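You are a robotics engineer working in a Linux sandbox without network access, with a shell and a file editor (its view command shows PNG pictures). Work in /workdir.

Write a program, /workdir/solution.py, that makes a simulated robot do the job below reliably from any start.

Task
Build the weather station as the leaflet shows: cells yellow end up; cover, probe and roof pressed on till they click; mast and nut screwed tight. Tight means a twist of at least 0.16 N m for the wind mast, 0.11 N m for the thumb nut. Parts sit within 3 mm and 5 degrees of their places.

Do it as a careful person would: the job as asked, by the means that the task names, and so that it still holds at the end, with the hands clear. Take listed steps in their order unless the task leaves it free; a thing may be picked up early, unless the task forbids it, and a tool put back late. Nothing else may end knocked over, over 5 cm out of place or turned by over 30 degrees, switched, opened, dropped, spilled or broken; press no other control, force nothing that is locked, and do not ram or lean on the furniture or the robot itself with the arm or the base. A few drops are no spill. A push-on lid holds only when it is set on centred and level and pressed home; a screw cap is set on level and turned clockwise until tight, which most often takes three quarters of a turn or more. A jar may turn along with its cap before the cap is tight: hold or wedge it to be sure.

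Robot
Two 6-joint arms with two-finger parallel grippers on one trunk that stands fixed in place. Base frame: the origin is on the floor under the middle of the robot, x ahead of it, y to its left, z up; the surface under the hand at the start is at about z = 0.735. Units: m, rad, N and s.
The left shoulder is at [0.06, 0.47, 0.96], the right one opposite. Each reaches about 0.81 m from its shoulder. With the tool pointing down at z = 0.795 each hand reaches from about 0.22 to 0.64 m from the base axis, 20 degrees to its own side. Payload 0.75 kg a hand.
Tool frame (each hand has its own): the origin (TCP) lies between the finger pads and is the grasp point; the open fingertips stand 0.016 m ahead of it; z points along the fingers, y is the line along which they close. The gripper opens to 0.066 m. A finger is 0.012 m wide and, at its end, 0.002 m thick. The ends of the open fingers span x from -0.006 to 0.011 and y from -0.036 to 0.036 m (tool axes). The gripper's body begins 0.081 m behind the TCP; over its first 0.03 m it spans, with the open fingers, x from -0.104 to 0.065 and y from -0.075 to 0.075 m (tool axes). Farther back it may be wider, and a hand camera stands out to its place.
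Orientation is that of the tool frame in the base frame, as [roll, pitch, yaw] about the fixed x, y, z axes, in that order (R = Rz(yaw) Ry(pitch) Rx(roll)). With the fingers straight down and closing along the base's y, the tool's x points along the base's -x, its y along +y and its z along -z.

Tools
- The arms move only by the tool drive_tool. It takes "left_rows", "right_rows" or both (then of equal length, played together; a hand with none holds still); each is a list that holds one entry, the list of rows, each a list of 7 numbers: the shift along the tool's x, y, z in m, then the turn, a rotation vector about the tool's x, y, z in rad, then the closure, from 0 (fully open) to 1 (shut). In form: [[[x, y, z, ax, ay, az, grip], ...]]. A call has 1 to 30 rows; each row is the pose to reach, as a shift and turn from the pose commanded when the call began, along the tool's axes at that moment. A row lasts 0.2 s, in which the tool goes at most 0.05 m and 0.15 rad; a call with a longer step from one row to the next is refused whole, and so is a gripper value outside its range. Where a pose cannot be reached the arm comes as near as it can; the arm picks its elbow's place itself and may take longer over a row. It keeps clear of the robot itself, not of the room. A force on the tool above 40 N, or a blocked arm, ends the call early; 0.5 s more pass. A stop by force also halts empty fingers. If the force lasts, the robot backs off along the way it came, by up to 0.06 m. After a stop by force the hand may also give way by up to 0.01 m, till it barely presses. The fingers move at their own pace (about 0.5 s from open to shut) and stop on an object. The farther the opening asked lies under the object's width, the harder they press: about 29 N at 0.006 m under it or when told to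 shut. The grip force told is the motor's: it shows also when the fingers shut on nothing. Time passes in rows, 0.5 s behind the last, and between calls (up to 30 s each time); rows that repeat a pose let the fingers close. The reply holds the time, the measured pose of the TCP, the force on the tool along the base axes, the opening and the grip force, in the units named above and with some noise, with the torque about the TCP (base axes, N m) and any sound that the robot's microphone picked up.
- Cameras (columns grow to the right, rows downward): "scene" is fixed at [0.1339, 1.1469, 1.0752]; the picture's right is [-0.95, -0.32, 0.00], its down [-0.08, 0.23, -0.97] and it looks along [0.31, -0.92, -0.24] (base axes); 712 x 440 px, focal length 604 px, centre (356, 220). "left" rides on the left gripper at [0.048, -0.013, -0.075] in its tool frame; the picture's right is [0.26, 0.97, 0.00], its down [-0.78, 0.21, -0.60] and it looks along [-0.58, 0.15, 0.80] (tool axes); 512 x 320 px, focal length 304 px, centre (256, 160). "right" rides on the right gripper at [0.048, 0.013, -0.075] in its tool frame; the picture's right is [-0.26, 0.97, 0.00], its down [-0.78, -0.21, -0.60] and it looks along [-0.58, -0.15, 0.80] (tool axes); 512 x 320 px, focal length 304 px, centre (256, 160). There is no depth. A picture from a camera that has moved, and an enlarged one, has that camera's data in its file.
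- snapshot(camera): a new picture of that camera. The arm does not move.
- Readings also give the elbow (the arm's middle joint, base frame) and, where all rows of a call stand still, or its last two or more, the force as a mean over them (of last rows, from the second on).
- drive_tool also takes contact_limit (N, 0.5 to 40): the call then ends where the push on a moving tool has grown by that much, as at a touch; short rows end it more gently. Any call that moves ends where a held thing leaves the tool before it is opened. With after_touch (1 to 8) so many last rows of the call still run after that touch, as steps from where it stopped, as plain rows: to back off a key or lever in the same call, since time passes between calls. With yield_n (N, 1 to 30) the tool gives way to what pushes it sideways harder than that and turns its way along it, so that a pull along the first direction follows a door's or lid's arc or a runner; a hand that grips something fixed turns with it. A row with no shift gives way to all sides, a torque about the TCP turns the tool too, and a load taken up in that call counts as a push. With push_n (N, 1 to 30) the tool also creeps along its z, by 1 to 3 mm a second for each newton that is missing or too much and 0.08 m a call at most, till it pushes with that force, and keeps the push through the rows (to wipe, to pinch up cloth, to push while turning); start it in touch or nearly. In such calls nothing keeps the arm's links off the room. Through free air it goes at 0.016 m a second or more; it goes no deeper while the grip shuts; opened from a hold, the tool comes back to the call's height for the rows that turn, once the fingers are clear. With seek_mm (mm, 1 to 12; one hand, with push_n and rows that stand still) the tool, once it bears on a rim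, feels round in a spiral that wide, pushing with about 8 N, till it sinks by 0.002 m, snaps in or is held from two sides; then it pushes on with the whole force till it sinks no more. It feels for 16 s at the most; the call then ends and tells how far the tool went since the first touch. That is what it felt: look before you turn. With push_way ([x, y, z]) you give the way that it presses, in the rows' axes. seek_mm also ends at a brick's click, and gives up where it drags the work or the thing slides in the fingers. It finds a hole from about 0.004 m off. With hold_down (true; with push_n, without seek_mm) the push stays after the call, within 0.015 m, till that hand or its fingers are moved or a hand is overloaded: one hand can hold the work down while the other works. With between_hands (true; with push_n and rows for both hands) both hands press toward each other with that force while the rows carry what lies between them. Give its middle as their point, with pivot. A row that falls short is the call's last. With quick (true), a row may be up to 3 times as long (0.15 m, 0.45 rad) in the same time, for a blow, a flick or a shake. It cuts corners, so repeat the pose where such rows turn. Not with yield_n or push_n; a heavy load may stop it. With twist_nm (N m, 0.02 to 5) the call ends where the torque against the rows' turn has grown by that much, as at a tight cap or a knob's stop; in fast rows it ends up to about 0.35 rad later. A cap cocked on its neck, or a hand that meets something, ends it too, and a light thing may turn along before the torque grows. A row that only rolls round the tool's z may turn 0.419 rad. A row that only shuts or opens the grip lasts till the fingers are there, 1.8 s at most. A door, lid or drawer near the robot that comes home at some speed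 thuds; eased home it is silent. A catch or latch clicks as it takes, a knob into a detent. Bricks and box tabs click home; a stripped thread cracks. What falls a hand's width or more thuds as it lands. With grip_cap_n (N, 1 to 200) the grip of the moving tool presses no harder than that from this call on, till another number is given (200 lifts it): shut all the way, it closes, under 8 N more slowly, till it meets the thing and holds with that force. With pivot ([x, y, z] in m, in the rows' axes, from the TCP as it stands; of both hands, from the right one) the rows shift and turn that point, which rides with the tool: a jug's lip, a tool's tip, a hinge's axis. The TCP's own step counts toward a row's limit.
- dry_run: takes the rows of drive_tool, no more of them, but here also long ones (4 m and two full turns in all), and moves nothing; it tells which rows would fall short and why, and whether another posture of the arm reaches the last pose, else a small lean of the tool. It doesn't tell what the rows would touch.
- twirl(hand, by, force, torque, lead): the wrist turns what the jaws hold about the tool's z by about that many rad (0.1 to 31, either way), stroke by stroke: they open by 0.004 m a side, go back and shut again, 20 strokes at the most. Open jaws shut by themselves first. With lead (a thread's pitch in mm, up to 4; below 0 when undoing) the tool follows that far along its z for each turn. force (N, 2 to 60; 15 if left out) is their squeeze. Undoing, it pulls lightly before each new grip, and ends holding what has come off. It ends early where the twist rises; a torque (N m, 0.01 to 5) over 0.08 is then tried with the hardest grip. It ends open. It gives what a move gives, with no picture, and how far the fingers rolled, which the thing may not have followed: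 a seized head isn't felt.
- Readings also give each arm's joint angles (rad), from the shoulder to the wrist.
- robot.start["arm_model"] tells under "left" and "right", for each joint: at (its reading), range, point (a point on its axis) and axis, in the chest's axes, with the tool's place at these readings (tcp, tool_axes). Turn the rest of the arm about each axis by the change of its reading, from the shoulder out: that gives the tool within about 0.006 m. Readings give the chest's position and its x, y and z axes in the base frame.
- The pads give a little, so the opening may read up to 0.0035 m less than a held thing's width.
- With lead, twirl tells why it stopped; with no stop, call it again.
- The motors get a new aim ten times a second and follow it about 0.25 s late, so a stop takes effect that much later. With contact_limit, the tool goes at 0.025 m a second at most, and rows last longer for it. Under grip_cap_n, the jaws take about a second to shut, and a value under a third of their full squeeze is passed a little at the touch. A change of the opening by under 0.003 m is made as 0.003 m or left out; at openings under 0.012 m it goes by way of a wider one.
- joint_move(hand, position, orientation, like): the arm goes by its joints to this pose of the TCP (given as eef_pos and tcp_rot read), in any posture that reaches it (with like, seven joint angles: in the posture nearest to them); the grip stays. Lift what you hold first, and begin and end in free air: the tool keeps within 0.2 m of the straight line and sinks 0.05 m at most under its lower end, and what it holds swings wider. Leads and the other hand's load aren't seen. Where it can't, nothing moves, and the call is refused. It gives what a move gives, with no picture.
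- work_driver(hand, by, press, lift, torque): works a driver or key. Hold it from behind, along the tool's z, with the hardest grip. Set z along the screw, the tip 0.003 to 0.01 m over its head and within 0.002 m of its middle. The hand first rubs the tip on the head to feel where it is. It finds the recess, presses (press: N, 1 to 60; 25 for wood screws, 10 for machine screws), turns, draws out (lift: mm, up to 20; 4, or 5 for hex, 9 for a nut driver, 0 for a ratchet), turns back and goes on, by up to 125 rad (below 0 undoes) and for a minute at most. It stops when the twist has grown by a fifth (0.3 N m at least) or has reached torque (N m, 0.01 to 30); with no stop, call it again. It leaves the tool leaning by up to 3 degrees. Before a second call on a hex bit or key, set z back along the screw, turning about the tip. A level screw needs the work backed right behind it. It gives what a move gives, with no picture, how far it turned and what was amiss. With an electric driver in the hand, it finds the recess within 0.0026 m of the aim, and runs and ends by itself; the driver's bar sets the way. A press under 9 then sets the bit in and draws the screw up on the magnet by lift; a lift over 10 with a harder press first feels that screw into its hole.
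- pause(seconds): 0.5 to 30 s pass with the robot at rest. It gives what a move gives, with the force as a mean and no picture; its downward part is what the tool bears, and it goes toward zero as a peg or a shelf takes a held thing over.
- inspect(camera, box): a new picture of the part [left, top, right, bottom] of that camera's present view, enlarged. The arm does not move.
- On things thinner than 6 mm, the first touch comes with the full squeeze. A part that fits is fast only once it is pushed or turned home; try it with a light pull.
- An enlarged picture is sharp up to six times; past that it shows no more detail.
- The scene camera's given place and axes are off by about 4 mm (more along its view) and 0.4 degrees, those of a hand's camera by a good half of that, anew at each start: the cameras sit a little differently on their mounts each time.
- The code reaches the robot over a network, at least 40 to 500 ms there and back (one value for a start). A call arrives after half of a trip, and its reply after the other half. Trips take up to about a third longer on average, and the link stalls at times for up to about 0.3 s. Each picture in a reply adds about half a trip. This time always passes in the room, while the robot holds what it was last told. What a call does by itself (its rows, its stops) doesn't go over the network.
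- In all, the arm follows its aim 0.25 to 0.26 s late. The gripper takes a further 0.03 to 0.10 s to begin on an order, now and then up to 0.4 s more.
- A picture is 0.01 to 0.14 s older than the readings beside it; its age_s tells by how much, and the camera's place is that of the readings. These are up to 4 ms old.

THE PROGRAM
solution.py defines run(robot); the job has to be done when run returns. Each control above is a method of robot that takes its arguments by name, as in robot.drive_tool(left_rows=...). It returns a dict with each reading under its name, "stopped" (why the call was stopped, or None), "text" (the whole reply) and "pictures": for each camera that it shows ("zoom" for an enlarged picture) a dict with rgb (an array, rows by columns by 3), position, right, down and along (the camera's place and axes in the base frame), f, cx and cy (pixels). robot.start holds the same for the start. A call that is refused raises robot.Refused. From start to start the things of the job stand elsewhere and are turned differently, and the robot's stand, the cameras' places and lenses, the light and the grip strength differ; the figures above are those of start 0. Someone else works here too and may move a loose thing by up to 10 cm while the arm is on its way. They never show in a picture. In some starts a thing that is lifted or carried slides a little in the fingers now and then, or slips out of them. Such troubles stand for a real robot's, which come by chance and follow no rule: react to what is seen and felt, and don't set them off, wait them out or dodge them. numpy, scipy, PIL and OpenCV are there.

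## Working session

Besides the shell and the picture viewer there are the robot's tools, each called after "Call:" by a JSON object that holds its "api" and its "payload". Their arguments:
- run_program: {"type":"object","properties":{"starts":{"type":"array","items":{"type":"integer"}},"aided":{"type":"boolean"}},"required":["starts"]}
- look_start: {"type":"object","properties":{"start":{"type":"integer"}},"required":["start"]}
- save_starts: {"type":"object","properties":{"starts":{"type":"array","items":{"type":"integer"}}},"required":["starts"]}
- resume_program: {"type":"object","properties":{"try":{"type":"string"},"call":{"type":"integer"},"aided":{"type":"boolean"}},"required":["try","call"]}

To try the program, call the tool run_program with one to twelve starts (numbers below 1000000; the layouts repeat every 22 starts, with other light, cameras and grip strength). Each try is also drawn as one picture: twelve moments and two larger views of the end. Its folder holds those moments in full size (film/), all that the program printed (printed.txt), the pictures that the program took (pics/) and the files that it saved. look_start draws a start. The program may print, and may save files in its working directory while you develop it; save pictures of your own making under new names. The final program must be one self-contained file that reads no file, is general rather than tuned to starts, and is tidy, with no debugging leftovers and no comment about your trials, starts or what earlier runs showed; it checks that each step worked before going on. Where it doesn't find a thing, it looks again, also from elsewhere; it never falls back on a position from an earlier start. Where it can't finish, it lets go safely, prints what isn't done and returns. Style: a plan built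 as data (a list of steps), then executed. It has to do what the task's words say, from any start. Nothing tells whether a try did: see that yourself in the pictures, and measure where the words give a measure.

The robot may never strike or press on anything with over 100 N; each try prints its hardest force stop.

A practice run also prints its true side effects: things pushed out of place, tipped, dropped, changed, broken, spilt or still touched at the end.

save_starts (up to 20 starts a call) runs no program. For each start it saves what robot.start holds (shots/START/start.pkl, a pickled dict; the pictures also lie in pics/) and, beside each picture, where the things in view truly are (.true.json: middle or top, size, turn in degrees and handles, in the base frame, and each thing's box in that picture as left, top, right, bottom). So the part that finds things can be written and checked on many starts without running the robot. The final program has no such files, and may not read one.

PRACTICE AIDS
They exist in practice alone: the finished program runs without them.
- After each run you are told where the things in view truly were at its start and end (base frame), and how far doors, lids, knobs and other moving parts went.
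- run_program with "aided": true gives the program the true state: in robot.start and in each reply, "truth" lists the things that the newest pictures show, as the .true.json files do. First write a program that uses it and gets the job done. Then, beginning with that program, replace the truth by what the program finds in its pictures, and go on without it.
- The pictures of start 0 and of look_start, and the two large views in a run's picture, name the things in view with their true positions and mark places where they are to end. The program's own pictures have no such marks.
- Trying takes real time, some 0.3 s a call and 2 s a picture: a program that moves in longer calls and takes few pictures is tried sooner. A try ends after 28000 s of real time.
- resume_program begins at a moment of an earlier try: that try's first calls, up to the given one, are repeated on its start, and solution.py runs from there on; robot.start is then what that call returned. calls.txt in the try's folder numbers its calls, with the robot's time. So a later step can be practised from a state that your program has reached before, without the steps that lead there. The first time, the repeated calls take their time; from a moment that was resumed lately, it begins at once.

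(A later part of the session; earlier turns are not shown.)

```bash
cd /workdir && cat src/h_grasp.py src/i_bench.py
```

```text
# ------------------------------------------------------------ choosing grasps

PAD = np.array([3.5, 0, 9]) * MM        # the point between the pads that is set on a part's axis
TIP_HEIGHT, BACK_OFF, LIFT, JAW_PLAY, REGRASP_COST = 2 * MM, 45 * MM, 30 * MM, 12 * MM, 3.0
WIDEST_SWEEP, LEAST_BEND, TOP_GAP = 125 * DEG, 0.66, 4
TILTS = (0, 10, 20, 28, 35, 40, 44, 48, 51, 54, 57, 61, 66, 73, 80, 90, 100)
# Where a part may be held: the jaws' span and the height of the fingers' lowest corner on it (mm),
# and, if it is not round there, the azimuth from which the hand comes.  With no span, shut fingers press on it.
GRIPS = {
    "cell": [(14, 36, None)], "cover": [(28, 35.5, 0), (46.6, 35.5, 90)], "probe": [(13.6, 56, None)],
    "louvre": [(52, 2, None)], "roof": [(52, 2, None)], "tube": [(34, 42, None)], "funnel": [(52, 21, None)],
    "mast": [(18, 70, None)], "rotor": [(21.6, 20, None)], "ring": [(22, 2, None)], "vane": [(22, 14, None)],
    "nut": [(26, 2.5, None)], "mast collar": [(27.6, 13, None)],
    "temp socket": [(29.6, 28.5, None)], "rain socket": [(42.8, 31, None)],
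} | {f"{kind} top": [(0, SHAPES[kind].height / MM + TOP_GAP, None)] for kind in ("cell", "cover", "probe", "roof")}
SOCKETS = {"temp socket": TEMP * MM, "rain socket": RAIN * MM}
# The same for lying parts, with heights from their axis; then the place along that axis,
# and whether the jaws close on the part's ends.
LYING_GRIPS = {
    "cell": [(14, -5, None, 24, False), (47.6, -5, None, 23.8, True)],
    "cover": [(46.6, 0, 90, 27, False), (28, 6, 0, 27, False), (54.2, 3, 90, 27.1, True), (54.2, 13, 0, 27.1, True)],
    "probe": [(13.6, -4.8, None, 36, False)], "tube": [(34, -7, None, 35, False)],
    "mast": [(18, -6, None, 60, False), (18, -6, None, 80, False)],
}


@dataclass(frozen=True)
class Style:
    """A way to hold a part, whatever its turn about its own axis; lengths in mm."""
    tilt: float
    roll: float
    span: float
    low: float
    azimuth: float
    along: float = None
    endwise: bool = False

    @property
    def opening(self):
        return min(self.span * MM + JAW_PLAY, FULL_OPENING) if self.span else 0.0

    def grip(self):
        """The hand's pose in the part's frame, at azimuth zero."""
        height = self.low + 5.3 * abs(math.sin(self.tilt)) + 6 * abs(math.cos(self.tilt))
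        grip = pose((0, 0, height * MM), pointing(0, self.tilt, self.roll)) @ pose(-PAD)
        if self.along is None:
            return grip
        return pose((0, 0, self.along * MM), rot_y(90 * DEG) @ rot_z(90 * DEG * self.endwise)) @ grip

    @property
    def azimuths(self):
        if self.azimuth is None:
            return np.arange(0, 1 if self.endwise else 360, 7.5) * DEG
        return self.azimuth * DEG + np.array([0, math.pi])


@functools.cache
def styles(spot):
    ways = list(itertools.product(TILTS, GRIPS[spot]))
    ways += itertools.product(range(-56, 57, 7), LYING_GRIPS.get(spot, ()))
    return [Style(tilt * DEG, roll, *grip) for tilt, grip in ways for roll in (0, math.pi)]


@functools.cache
def grips(spot):
    """All poses of the hand in a part's frame, and the number of each one's style."""
    found = [(pose((SOCKETS.get(spot, 0), 0, 0), rot_z(azimuth)) @ style.grip, number)
             for number, style in enumerate(styles(spot)) for azimuth in style.azimuths]
    return tuple(np.array(column) for column in zip(*found))


@dataclass
class Hold:
    """A hand's pose in a part's frame, and the shift along its own axes by which it gets clear of the part."""
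    cost: float
    arm: Arm = None
    style: Style = None
    grip: np.ndarray = None
    away: np.ndarray = None


def strain(q):
    """A cost that grows toward the joints' limits and the singular postures."""
    room = np.maximum(np.minimum(q - JOINT_LOW, JOINT_HIGH - q), 0)
    return np.exp(-room / [0.1, 0.1, 0.17, 0.1, 0.13, 0.1]) @ [1.5, 1.5, 4, 1.5, 3, 1.5]


def ground_lift(hands, openings, mat):
    """How far each of these poses has to be raised to keep the fingertips off the ground."""
    tips = np.vstack([piece.points for piece in hand_shape(0).solids[:2]])
    outward = np.repeat([[0, 0.5, 0], [0, -0.5, 0]], len(tips) // 2, 0)
    tips = np.concatenate([tips + outward * (openings - less)[:, None, None] for less in (0, JAW_PLAY)], 1)
    heights = heights_over_ground(tips @ hands[:, :3, :3].transpose(0, 2, 1) + hands[:, None, :3, 3], mat)
    return np.maximum(TIP_HEIGHT - heights.min(1), 0)


class Site:
    """A pose at which a part is taken or set down, with the best hold there for each arm and style.

    `rise` is the way straight up from there, and `end` a pose to which the part is turned before it is let go.
    With `spins`, the part may come to stand there turned any way about its axis.  `spot` names other GRIPS
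    than the part's usual ones.
    """

    def __init__(self, thing, rooms, rise=LIFT, end=None, spins=False, spot=None):
        self.thing, self.rooms, self.rise, self.spins = thing, rooms, rise, spins
        self.end = thing.T if end is None else end
        self.sweep = round(norm(difference(thing.T, self.end)[3:]), 3)
        self.styles, self.holds = styles(spot or thing.kind), {}
        T, (local, numbers) = thing.T, grips(spot or thing.kind)
        hands = (T if thing.kind in ("cover", "base") else T @ pose(rotation=rot_z(heading(T[2, :2])))) @ local
        level = (np.abs(hands[:, 2, 1]) < 0.3) & (hands[:, 2, 2] < -0.25)
        self.hands, self.numbers = hands[level], numbers[level]
        self.costs = np.full((len(rooms), len(self.styles)), math.inf)      # too low, until checked
        for row, arm in zip(self.costs, rooms):
            costs, numbers, *_ = self.options(arm, self.hands, self.numbers)
            np.minimum.at(row, numbers, costs)

    def swept(self, hands, share=1.0):
        return between(self.thing.T, self.end, share) @ inv(self.thing.T) @ hands

    def options(self, arm, hands, numbers):
        """The holds within the arm's range: costs, style numbers, poses, ways out and the joint angles passed."""
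        near = arm.in_range(arm.joints(hands))
        hands, numbers = hands[near], numbers[near]
        opening, fuss = np.array([(s.opening, 0.3 * bool(s.roll) + s.endwise) for s in self.styles])[numbers].T
        lift = ground_lift(hands, opening, self.rooms[arm].mat)
        hands = shifted(hands, lift[:, None] * UP)
        last, found = self.swept(hands), []
        poses = [hands, shifted(hands, UP * self.rise), shifted(hands, UP * self.rise / 2)]
        poses += [self.swept(hands, 0.5), last] if self.sweep else []
        slant = 2 * (hands[:, 2, 2] + 1) + (hands[:, 2, 1] / 0.2) ** 2 + fuss
        for back, up, extra in ((BACK_OFF, 0, 0), (0, LIFT, 0.3), (1.7 * BACK_OFF, 0, 0.4)):
            away = up * UP - back * last[:, :3, 2]
            paths = arm.joints(np.stack(poses + [shifted(last, away / 2), shifted(last, away)], 1))
            good = arm.in_range(paths).all(1) & (np.ptp(paths, axis=1).max(1) < 1 + 2 * self.sweep) & (lift < 5 * MM)
            dip = (paths[:, 2, 1] - paths[:, 1, 1]) / self.rise
            idle = np.clip(1 - 4 * dip, 0, 3)       # a shoulder at rest sticks
            costs = slant + extra + idle + (strain(paths[:, 0]) + strain(paths).max(1)) / 2
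            away = np.einsum("ni,nij->nj", away, last[:, :3, :3])
            found.append([column[good] for column in (costs, numbers, hands, away, paths)])
        return [np.concatenate(column) for column in zip(*found)]

    def fits(self, hand, style, away):
        """Whether the fingers can get to the part and close on it without meeting the rest of it."""
        tests = [(1, 0.0, 4 * MM)]
        if not (self.spins and self.thing.kind in ("rotor", "vane")):
            tests += [(0, (style.span + 4) * MM, 0.2 * MM)]
            tests += [(share, style.opening, 2 * MM) for share in (0, 0.3, 0.6)]
        return all(hand_shape(round(width / MM)).distance(
            apply(inv(hand @ pose(share * away)) @ self.thing.T, self.thing.shape.skin)).min() > margin
            for share, width, margin in tests)

    def best(self, arm, style, hands):
        """The cheapest hold, among these poses of the hand, that is within reach and clear."""
        room, best = self.rooms[arm], Hold(math.inf)
        options = zip(*self.options(arm, hands, np.full(len(hands), self.styles.index(style))))
        for cost, _, hand, away, path in sorted(options, key=lambda option: option[0]):
            spare = 10 * MM if cost < best.cost else 0
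            for q in path:
                spare = room.spare(q, style.opening, spare, low=True) if spare > 0 else 0
            cost += 2.5 * (1 - spare / (10 * MM)) ** 2
            if spare > 0 and cost < best.cost and self.fits(hand, style, away) \
                    and room.spare(path[-1], 0, 3 * MM) >= 3 * MM:
                best = Hold(cost, arm, style, inv(self.thing.T) @ hand, away)
        return best

    def check(self, key):
        """Works out one entry of the costs in full; tells whether that was still to do."""
        if key in self.holds:
            return False
        side, number = divmod(key, len(self.styles))
        self.holds[key] = self.best(list(self.rooms)[side], self.styles[number], self.hands[self.numbers == number])
        self.costs.flat[key] = self.holds[key].cost
        return True


def cheapest_way(start, goal, stages):
    """The cheapest way to carry a part to its goal, if need be by way of stages: its cost and its legs.

    A leg is the hold that takes the part, and the site that it goes to.
    """
    sites = [start, goal] + stages
    while True:
        costs = np.array([site.costs.ravel() for site in sites])
        rests = [np.where(np.arange(len(sites)) == 1, 0, math.inf)]
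        for _ in range(3):
            via = (costs + (costs + rests[-1][:, None]).min(0)).min(1) + REGRASP_COST
            rests.append(np.r_[math.inf, 0, via[2:]])
        here, legs, total = 0, [], (costs[0] + costs + rests[-1][:, None]).min()
        while here != 1 and total < math.inf:
            following, key = divmod(int(np.argmin(costs[here] + costs + rests.pop()[:, None])), costs.shape[1])
            legs.append((sites[here], sites[following], key))
            here = following
        ends = [(site, key) for *pair, key in legs for site in pair]
        if not any(site.check(key) for site, key in ends[:1] + ends[::-1]):
            return total, [(a.holds[key], b) for a, b, key in legs]


def first_leg(start, goal, stages):
    cost, legs = cheapest_way(start, goal, [])
    if cost > REGRASP_COST + 2:
        cost, legs = cheapest_way(start, goal, stages())
    if not legs:
        raise Trouble(f"no hand can bring the {start.thing.kind} to its place")
    return legs[0]


def best_hold(site):
    _, legs = cheapest_way(site, site, [])
    if not legs:
        raise Trouble(f"no hand can get at the {site.thing.kind}")
    return legs[0][0]


def widest_sweep(site):
    """The hold from which a hand can go farthest round a standing part, and the two ends of that way."""
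    step, axis, ways = 3 * DEG, site.thing.T[:3, 3], []

    def longest(free):
        labels, count = ndimage.label(free)
        return max((np.flatnonzero(labels == k + 1) for k in range(count)), key=len, default=np.zeros(0, int))

    def worth(style, run):
        return min(len(run) * step, WIDEST_SWEEP) - 0.5 * style.tilt - 0.2 * bool(style.roll)

    for arm, style in itertools.product(site.rooms, site.styles):
        azimuths = heading(axis - arm.shoulder) + np.arange(-30, 31) * step
        hands = np.array([pose(axis, rot_z(azimuth)) for azimuth in azimuths]) @ style.grip
        qs = arm.joints(hands)
        free = arm.in_range(qs) & (strain(qs) < 1.6) & (qs[:, 2] > LEAST_BEND)
        free &= np.abs(np.gradient(qs, axis=0)).max(1) < 3 * step
        if style.along is None and style.tilt < 70 * DEG:
            ways.append((worth(style, longest(free)), arm, style, hands, qs, free))
    best = -math.inf, None
    for bound, arm, style, hands, qs, free in sorted(ways, key=lambda way: -way[0]):
        if bound > best[0]:
            run = longest([ok and site.rooms[arm].spare(q, style.opening, 2 * MM) >= 2 * MM for ok, q in zip(free, qs)])
            if len(run) > 3 and worth(style, run) > best[0]:
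                for k in run[len(run) // 2], run[-2], run[1]:
                    hold = site.best(arm, style, hands[k:k + 1])
                    if hold.arm:
                        back, forth = np.clip((run[[-1, 0]] - k) * step, -WIDEST_SWEEP, WIDEST_SWEEP)
                        best = worth(style, run), (hold, back, forth)
                        break
    if best[1] is None:
        raise Trouble(f"no hand can turn the {site.thing.kind}")
    return best[1]


# --------------------------------------------------------- knowing the bench

# Poses of a hand for the survey: x, y to its own side, z, azimuth, tilt, roll.
SURVEY = [(.25, .48, 1.05, 15, -18, 0), (.34, .42, 1.07, 60, -8, 0), (.37, .52, 1.07, 0, 0, 0),
          (.50, .44, 1.05, 65, 0, 0), (.50, .52, 1.05, 0, 5, 0), (.55, .58, 1.02, 0, 0, 85),
          (.55, .42, 1.03, 0, 15, 45), (.44, .36, 1.07, -30, 15, 0), (.38, .46, 1.03, -90, 0, 0),
          (.25, .30, 1.05, 10, -20, 0), (.25, .06, 1.04, 0, -16, 0), (.36, .20, 1.08, 0, 0, -45),
          (.48, .22, 1.05, -25, 10, 0), (.54, .24, 1.01, -60, 25, -30), (.50, .12, 1.03, -10, 28, 0),
          (.44, .10, 1.08, 20, 20, 30), (.36, .06, 1.05, 0, 0, 0), (.42, .00, 1.02, -45, 25, -45),
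          (.40, .22, 1.00, -80, 20, -50), (.50, .34, 1.00, 0, 0, 100)]
PARKED, JITTER = (.25, .45, 1.08, 0, 0, 0), np.array([0.03, 0.03, 0.005, 15, 4, 15])
# The turns that these may take on the mast, so that only their hubs are sure to stay as they were seen.
SPINS = {"rotor": range(0, 120, 12), "vane": range(0, 360, 12)}
HUBS = {kind: Shape(*SHAPES[kind].pieces[:2]) for kind in SPINS}
# Neighbourhoods in which a part may be set down to be taken anew, and how: tip about x and y, number of yaws.
STAGING = [(0.36, 0.0), (0.40, 0.20), (0.40, -0.20), (0.42, 0.42), (0.42, -0.42)]
STAGE_RESTS = {kind: [(0, 0, 1)] for kind in RESTS} | {
    "cell": [(0, 0, 1), (0, 90, 12)], "cover": [(0, 0, 9), (90, 0, 12), (0, 90, 12)], "probe": [(0, 90, 12)],
    "tube": [(0, 0, 1), (0, 90, 12)], "funnel": [(0, 0, 1), (0, 59, 12)], "mast": [(0, 94, 12)],
    "nut": [(0, 0, 1), (0, 90, 12)]}


def posture(arm, x, y, z, azimuth, tilt, roll):
    R = pointing(arm.side * azimuth * DEG, tilt * DEG, arm.side * roll * DEG)
    return arm.joints(pose((x, arm.side * y, z), R))


class Bench:
    """The two arms, and what is known of the things before them."""

    def __init__(self, robot):
        self.arms = [Arm(robot, name) for name in HANDS]
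        self.arms[0].other, self.arms[1].other = self.arms[::-1]
        self.chance, self.surveyed = np.random.default_rng(0), False
        self.mat = self.base = None
        self.fixtures, self.loose, self.built = [], [], []

    def things(self, *without):
        return [thing for thing in [self.base] + self.fixtures + self.built + self.loose if thing not in without]

    def scene(self, viewer):
        """All that may show in a picture of this arm's camera, but for its own fingers."""
        return self.things() + viewer.other.body()

    def room(self, arm, *without, alone=False):
        things = self.things(arm.load, *without)
        things += [Thing(thing.kind, thing.T @ pose(rotation=rot_z(turn * DEG))) for thing in things
                   if thing in self.built for turn in SPINS.get(thing.kind, ())[::2]]
        return Room(arm, self.mat, things, None if alone else arm.other)

    def rooms(self, thing):
        """For each arm, what it has to keep clear of when it handles this part."""
        return {arm: self.room(arm, thing, alone=True) for arm in self.arms}

    def pick_cost(self, thing):
        site = Site(thing, self.rooms(thing))
        return cheapest_way(site, site, [])[0] / 2

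    def imagined(self, **changes):
        """A copy of the bench with some of its things changed."""
        bench = copy.copy(self)
        vars(bench).update(changes)
        return bench

    # Moving about

    def try_going(self, arm, q):
        """Takes an arm round all that is known to these joint angles; tells whether there was a way."""
        path = self.room(arm).route(q, self.chance) if self.base else [q]
        if path:
            arm.follow([via for via in path for _ in range(2)], 0.7 if arm.load else 1.0)
        return bool(path)

    def go(self, arm, q):
        if not (self.try_going(arm, q) or self.park(arm.other) and self.try_going(arm, q)):
            raise Trouble(f"the {arm.name} arm finds no free way")

    def park(self, arm):
        """Takes an empty hand out of the way; tells whether it is there."""
        q = posture(arm, *PARKED)
        parked = not arm.load and (np.abs(arm.q - q).max() < 0.1 or self.try_going(arm, q))
        if parked and arm.drift > MOST_DRIFT:
            arm.rebase()
        return parked

    # Looking

    def survey(self):
        """Each hand in turn takes pictures of its half of the table, from other places each time."""
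        views = []
        for arm in self.arms:
            self.park(arm.other)
            self.park(arm)
            arm.open_to(FULL_OPENING)
            for place in np.array(SURVEY):
                q = posture(arm, *place + self.chance.uniform(-1, 1, 6) * JITTER * self.surveyed)
                if self.try_going(arm, q if arm.in_range(q) else posture(arm, *place)):
                    views.append(arm.look())
        self.surveyed = True
        return views

    def get_bearings(self, views):
        """Calibrates the arms, so that the mat comes out level and at its known height."""
        for arm in self.arms:
            own = [view for view in views if view.arm is arm]
            seat_camera(arm, own)
            arm.gain[:] = balance(own)
            for view in own:
                arm.finish(view)
        tracks = find_tracks(views)
        calibrate(self.arms, views, tracks)
        mat = find_mat(views)
        levelling = turned(np.eye(4), swing(mat.T[:3, 2], UP), mat.T[:3, 3])
        calibrate(self.arms, views, tracks, shifted(levelling, UP * (TABLE_HEIGHT + MAT_THICKNESS - mat.T[2, 3])))

    def find_station(self, views):
        """Finds the mat and the base."""
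        mat = find_mat(views)
        base = find_base(views, mat, [thing.at(inv(self.base.T) @ thing.T) for thing in self.built])
        self.mat, self.base = mat, self.base or base
        self.fixtures = [Thing(kind, mat.T) for kind in HOLDERS + ["leaflet"]]
        self.move_station(base.T)

    def move_station(self, T):
        """Notes the base's new pose; what has been built goes with it."""
        motion = T @ inv(self.base.T)
        for thing in [self.base] + self.built:
            thing.T = motion @ thing.T

    def take_stock(self, wanted):
        """Finds the loose parts, given as a count by kind; if any is missing, it looks a second time."""
        views = self.survey()
        if self.base is None:
            self.get_bearings(views)
        self.find_station(views)
        self.loose = search(wanted, views, self.mat, self.things(*self.loose)) if wanted else []
        missing = wanted - collections.Counter(thing.kind for thing in self.loose)
        if missing:
            self.loose += search(missing, views + self.survey(), self.mat, self.things())
        note("stock", len(self.loose), dict(missing), [(t.kind, round(t.rating, 2)) for t in self.loose if t.rating < 0.5])

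    def viewpoints(self, arm, ball, points, elevation, side):
        """Joint angles from which the camera sees these points in a ball (middle, radius), the best first.

        The best are near and at about this elevation; if a level direction is given, they look along or against it.
        """
        (middle, radius), scene, queue = ball, self.scene(arm), []
        target = Thing("ball", pose(middle), Shape(block("black", *[(-radius / MM, radius / MM)] * 3)))
        distances = np.repeat(0.165 + radius + np.array([0, 0.05, 0.11, 0.18, 0.26]), 3)
        rolls, rises = itertools.cycle((0, -0.6, 0.6)), np.array([14, 22, 31, 41, 52, 64, 80]) * DEG
        mounts = np.array([pose((0, 0, -distance), rot_z(roll)) for distance, roll in zip(distances, rolls)])

        @functools.cache
        def hidden(*eye):
            seen = np.ones(len(points), bool)
            for piece, T in in_line(np.array(eye), target, scene):
                origin, local = apply(inv(T), eye), apply(inv(T), points)
                seen &= (piece.entry(origin, local - origin) > 0.98) | (piece.distance(local) < MM)
            return 1 - seen.mean()

        for azimuth, rise in itertools.product(np.arange(0, 360, 12) * DEG, rises):
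            axes = rot_z(azimuth) @ rot_y(math.pi / 2 + rise) @ rot_z(-math.pi / 2)
            cameras = pose(middle, axes) @ mounts
            qs = arm.joints(cameras @ inv(arm.true_mount))
            costs = 4 * distances + 0.4 * strain(qs) + 0.12 * np.abs(qs - arm.q).max(1) + 4 * (rise - elevation) ** 2
            costs += self.chance.normal(0, 0.08) - (0 if side is None else 4 * min(abs(side @ axes[:, 2]), 0.8))
            queue += [(costs[k], tuple(cameras[k, :3, 3]), tuple(qs[k])) for k in np.flatnonzero(arm.in_range(qs))]
        heapq.heapify(queue)
        while queue:
            cost, eye, q = heapq.heappop(queue)
            if eye:
                heapq.heappush(queue, (cost + 5 * hidden(*eye), (), q))
            else:
                yield np.array(q)

    def go_to_see(self, arm, ball, points, elevation, side=None):
        """Takes the camera to the best free viewpoint; returns the level direction across its line of sight."""
        if arm.width < FULL_OPENING - 4 * MM:
            arm.open_to(FULL_OPENING)
        room = self.room(arm)
        free = (q for q in self.viewpoints(arm, ball, points, elevation, side)
                if room.spare(q, FULL_OPENING, 20 * MM) >= 20 * MM)
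        for q in itertools.islice(free, 4):
            if self.try_going(arm, q):
                return unit(np.cross(ball[0] - (arm.hand @ arm.true_mount)[:3, 3], UP))
        raise Trouble(f"the {arm.name} camera finds no place to look from")

    def views_of(self, arm, ball, points, elevation, side=None):
        """Two enlarged pictures of a ball, from different sides."""
        views = []
        for _ in range(2):
            side = self.go_to_see(arm, ball, points, elevation, side)
            views.append(arm.look(*ball))
        return views

    # Places to set things down

    def stages(self, thing, rooms, *planned):
        """Sites on free ground at which this part would rest, clear of the planned things too."""
        others = [t for t in self.things(thing) + list(planned) if t.kind != "leaflet"]
        tree = cKDTree(np.vstack([apply(t.T, t.shape.skin)[:, :2] for t in others]))
        grid = np.array(list(itertools.product(np.arange(0.30, 0.56, 0.01), np.arange(-0.55, 0.56, 0.01))))
        local = apply(inv(self.mat.T), np.c_[grid, np.zeros(len(grid))])
        inside = (self.mat.shape.points[:, :2].max(0) - np.abs(local[:, :2])).min(1)
        free = tree.query(grid)[0] - thing.shape.radius
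        usable = (free > 12 * MM) & (np.abs(inside) > min(thing.shape.radius, 45 * MM) + 10 * MM)
        sites = []
        for zone in STAGING:
            worth = np.where(usable, np.minimum(free, 0.07) - 0.25 * np.linalg.norm(grid - zone, axis=1), -1)
            k = np.argmax(worth)
            place = np.r_[grid[k], self.mat.T[2, 3] - (MAT_THICKNESS if inside[k] < 0 else 0)]
            for about_x, about_y, steps in STAGE_RESTS[thing.kind] if usable[k] else ():
                for yaw in np.arange(steps) * 2 * math.pi / steps:
                    R = rot_z(yaw) @ rot_y(about_y * DEG) @ rot_x(about_x * DEG)
                    sites.append(Site(thing.at(resting(thing.kind, R, place)), rooms, spins=True))
        return sites
```

```bash
cd /workdir && grep -n "ring" runs/047_start89/log.txt | head -20; awk '/STEP.*ring|step.*ring/{f=1} f' runs/047_start89/log.txt | head -80
```

```text
529:#### step 13 ring
530:examine ring [0.55 0.56 0.56 0.56 0.56 0.56] [0.  0.4 0.3]mm [-0.2  3.9  0.1]deg [571.2 -81.8 748.9] 0.03
545:examine ring [0.48 0.49 0.48 0.49 0.49 0.49] [-0.1 -0.3 -1. ]mm [-0.3 -0.1  1.2]deg [360.6   2.9 739. ] 0.03
576:TROUBLE ring the left arm fell short: out of reach
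577:TROUBLE ring the ring cannot be set down as it is held
578:TROUBLE ring the ring cannot be set down as it is held
579:TROUBLE ring the ring cannot be set down as it is held
580:TROUBLE ring the ring cannot be set down as it is held
581:TROUBLE ring the ring cannot be set down as it is held
582:TROUBLE ring the ring cannot be set down as it is held
583:TROUBLE ring the ring cannot be set down as it is held
584:TROUBLE ring the ring cannot be set down as it is held
585:TROUBLE ring the ring cannot be set down as it is held
586:TROUBLE ring the ring cannot be set down as it is held
587:TROUBLE ring the ring cannot be set down as it is held
588:GAVE UP ring
#### step 13 ring
examine ring [0.55 0.56 0.56 0.56 0.56 0.56] [0.  0.4 0.3]mm [-0.2  3.9  0.1]deg [571.2 -81.8 748.9] 0.03
hold right 28.00 Style(tilt=0.4886921905584123, roll=0, span=22, low=2, azimuth=None, along=None, endwise=False) 0.60 [0.36 0.   0.74]
pre (0.8476190476190476, 89) 0.56 [-0.3 -0.7 -0.1]mm [ 0.1 -0.   0. ]deg
    swoop [ 0.9 -1.3  1.1] [ 1.   2.1 -1.5  1.3  0.5  0.9]
    swoop [2.2 0.8 2.5] [1.3 2.2 1.8 2.  0.8 0. ]
    swoop [-0.8 -0.3 -1.1] [1.2 1.6 1.4 1.9 0.1 1.3]
shut 20.70 22 [0.9 0.2 1.3]mm [ 0.1 -0.2 -0.1]deg
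    swoop [-1.1 -1.  -0.5] [ 2.1  0.1 -0.9 -1.8 -1.2  3.8]
    swoop [-0.4  1.  -1. ] [ 2.6 -4.   5.9 -7.7 -5.   9.6]
    low [0.3 0.8] 3.40 f 0.00 F [-5.79 -0.24  4.5 ]
    low [0.1 0.2] 1.40 f 0.00 F [-13.05  -0.35   4.1 ]
    low [0.3 0.8] 0.50 f 0.00 F [-8.06  1.72  5.1 ]
    low [0.4 1.2] 0.40 f 0.00 F [-11.47   0.77   6.3 ]
    low [1.2 2.1] 0.70 f 1.20 F [0.02 0.45 4.5 ]
down [-0.8 -3.1 -0.7]mm [-0.3 -0.1  0.1]deg
examine ring [0.48 0.49 0.48 0.49 0.49 0.49] [-0.1 -0.3 -1. ]mm [-0.3 -0.1  1.2]deg [360.6   2.9 739. ] 0.03
hold left 28.00 Style(tilt=0.4886921905584123, roll=0, span=22, low=2, azimuth=None, along=None, endwise=False) 0.33 direct
pre (0.8867924528301887, 94) 0.68 [-0.2  0.4  0.2]mm [ 0. -0.  0.]deg
    swoop [-1.4  0.2 -1. ] [ 1.  -2.1  2.6  3.  -3.5 -2.7]
    swoop [ 0.2 -0.  -1.1] [-0.4 -3.6  4.1  6.1 -3.1 -6.6]
shut 20.40 22 [-1.2  0.3  0.7]mm [ 0.2 -0.1 -0.3]deg
  track 0.83 base [-0.5 -1.7 -0. ]mm [ 0.  -0.  -0.9]deg slips [0.8 3.1] [4.5 3.8] [-2.6  1.2]
  trials [0.24 0.2  0.23 0.17 0.24 0.22 0.26 0.22 0.28 0.18 0.25]
measure (0.36909871244635195, 86) 0.24 (0.8333333333333334, 60) in hand [-0.8 -1.1  2.2]mm [-0.5  0.6  0.2]deg
    swoop [0.8 0.9 4.7] [-1.5 -3.6  2.9  4.4 -3.1 -5. ]
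    swoop [-0.6 -0.6  1.7] [-0.1 -1.4  1.8  3.2 -2.3 -4.8]
    swoop [ 1.3 -0.1  1.9] [-0.8 -2.1  5.6  3.  -3.5 -4.6]
    swoop [-1.9  0.1 -0.9] [-0.   2.5 -2.9  3.5  0.7 -4.6]
    swoop [ 0.6 -0.7  1. ] [-0.1 -1.3  4.9  4.2 -4.1 -5.1]
aligned True [ 0.7  0.6 45. ]
    low [ 0.3 -0. ] 43.00 f 0.00 F [2.54 0.73 6.2 ]
    low [0.3 0.6] 39.70 f 0.00 F [8.43 0.77 8.1 ]
    low [ 1.  -0.2] 37.80 f 0.00 F [10.33  0.56  9.  ]
    low [ 1.6 -0.7] 36.50 f 0.00 F [6.21 0.59 7.5 ]
    low [ 1.9 -0.7] 36.30 f 0.00 F [12.77  0.01 12.3 ]
    low [ 2.  -0.7] 36.30 f 1.20 F [ 8.25 -0.56  8.5 ]
    low [ 1.9 -0.2] 36.10 f 2.70 F [13.23 -0.38 12.7 ]
    low [0.8 1. ] 34.90 f 4.58 F [-7.52 -0.91  9.3 ]
    low [0.8 1. ] 34.90 f 4.89 F [ 1.95  0.49 12.7 ]
    low [0.9 1. ] 34.60 f 7.31 F [ 1.23 -0.66 13.8 ]
    low [0.8 1.2] 34.50 f 10.31 F [12.76 -0.13 18.6 ]
lowered True False [-0.5  1.3 34.5]
  track 0.77 base [-0.1 -0.2  0. ]mm [ 0.  -0.   0.1]deg slips [0.8 3.3] [ 4. -1.] [-2.9  1.1]
  trials [0.16 0.16 0.13 0.28 0.27 0.14 0.31 0.22 0.32 0.11 0.32]
measure (0.5044642857142857, 113) 0.36 (0.9444444444444444, 68) in hand [ 4.7  2.1 -2.5]mm [-1.4 32.4  2. ]deg
  [1099] {} None left hand out of reach, approached as far as the arm can: row 13 (row 13: the arm would meet the other arm; short by 0.005 m and 0.035 rad)
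TROUBLE ring the left arm fell short: out of reach
TROUBLE ring the ring cannot be set down as it is held
TROUBLE ring the ring cannot be set down as it is held
TROUBLE ring the ring cannot be set down as it is held
TROUBLE ring the ring cannot be set down as it is held
TROUBLE ring the ring cannot be set down as it is held
TROUBLE ring the ring cannot be set down as it is held
TROUBLE ring the ring cannot be set down as it is held
TROUBLE ring the ring cannot be set down as it is held
TROUBLE ring the ring cannot be set down as it is held
TROUBLE ring the ring cannot be set down as it is held
TROUBLE ring the ring cannot be set down as it is held
GAVE UP ring
```

```bash
cd /workdir && export OMP_NUM_THREADS=1 OPENBLAS_NUM_THREADS=1; ls runs/047_start89 | tail -30; cat dev/show.py; cat dev/x_common.py; cat dev/t_drop.py; cat dev/t_full.py; python3 dev/show.py 047_start89 hover_ring
```

```text
o0924_done_mast.jpg
o0924_done_mast.pkl
o0928_pre_mast.jpg
o0928_pre_mast.pkl
o0967_done_mast.jpg
o0967_done_mast.pkl
o0974_look_rotor.jpg
o0974_look_rotor.pkl
o0978_pre_rotor.jpg
o0978_pre_rotor.pkl
o0988_hover_rotor.jpg
o0988_hover_rotor.pkl
o1025_done_rotor.jpg
o1025_done_rotor.pkl
o1032_look_ring.jpg
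o1032_look_ring.pkl
o1036_pre_ring.jpg
o1036_pre_ring.pkl
o1056_look_ring.jpg
o1056_look_ring.pkl
o1059_pre_ring.jpg
o1059_pre_ring.pkl
o1072_hover_ring.jpg
o1072_hover_ring.pkl
o1098_hover_ring.jpg
o1098_hover_ring.pkl
pics
printed.txt
solution.py
survey312.pkl
# show.py run pattern... -> pics/a.png (one row per overlay file)
import sys,glob,numpy as np
from PIL import Image,ImageDraw
run=glob.glob(f'runs/{sys.argv[1]}*')[0];fs=sorted(f for p in sys.argv[2:] for f in glob.glob(f'{run}/o*{p}*.jpg'))
tiles=[]
for f in fs:
    a=Image.open(f)
    for k in range(a.width//640):
        t=a.crop((640*k,0,640*k+640,400));ImageDraw.Draw(t).text((4,4),f.split('/')[-1][:-4],fill=(255,0,255));tiles.append(t)
cols=3 if len(tiles)<=9 else 4;w=560 if cols==3 else 450;h=w*5//8;rows=-(-len(tiles)//cols)
out=Image.new('RGB',(w*min(cols,len(tiles)),h*rows))
for i,t in enumerate(tiles):out.paste(t.resize((w,h),Image.LANCZOS),(i%cols*w,i//cols*h))
out.save('pics/a.png');print(len(tiles),'tiles')
import os
START=int(os.getcwd().split('start')[-1]) if 'start' in os.getcwd() else -1
_stock=Bench.take_stock
def _kept_stock(self,wanted):
    _stock(self,wanted);checkpoint(self,'stock')
Bench.take_stock=_kept_stock
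def drive(robot,steps):
    b=begin(robot)
    try:
        for step in steps:
            say('#### step',PLAN.index(step),step.part)
            if not b.carry_out(step): say('GAVE UP',step.part);print('GAVE UP',step.part);break
            checkpoint(b,'done '+step.part)
        else: say('ALL DONE');print('ALL DONE')
        b.withdraw(step)
    except Exception: say(traceback.format_exc());print(traceback.format_exc()[-600:])
_survey=Bench.survey
def _kept_survey(self):
    V=_survey(self)
    if self.base: pickle.dump(([(cv2.imencode('.png',v.rgb)[1],v.f,v.centre,v.T,np.packbits(v.free),v.gain) for v in V],[],0),open(f'survey{PX.n}.pkl','wb'))
    return V
Bench.survey=_kept_survey
DROPS={}
_carry=Builder.carry;_dice=np.random.default_rng(max(START,0))
def _clumsy(self,arm,sites):
    if DROPS.get(arm.load.kind) and sites[0].rise!=LIFT:
        DROPS[arm.load.kind]-=1;play=arm.play;share=_dice.uniform(.15,.85)
        arm.play=lambda aims:play(aims[:max(1,int(len(aims)*share))])
        try:_carry(self,arm,sites)
        finally: del arm.play
        arm.bias[:]=0;say('FORCED DROP',share,mm(arm.load.T[:3,3]));arm.open_to(arm.engaged.style.opening);arm.open_to(arm.engaged.style.opening);raise Trouble('dropped')
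    return _carry(self,arm,sites)
Builder.carry=_clumsy
def run(robot):
    DROPS[{88:'cell',89:'cover',90:'probe',91:'louvre',94:'roof',95:'tube',96:'funnel',98:'mast',101:'rotor',102:'ring',103:'vane',104:'nut'}[START]]=1
    drive(robot,PLAN)
def run(robot): drive(robot,PLAN)
6 tiles
```

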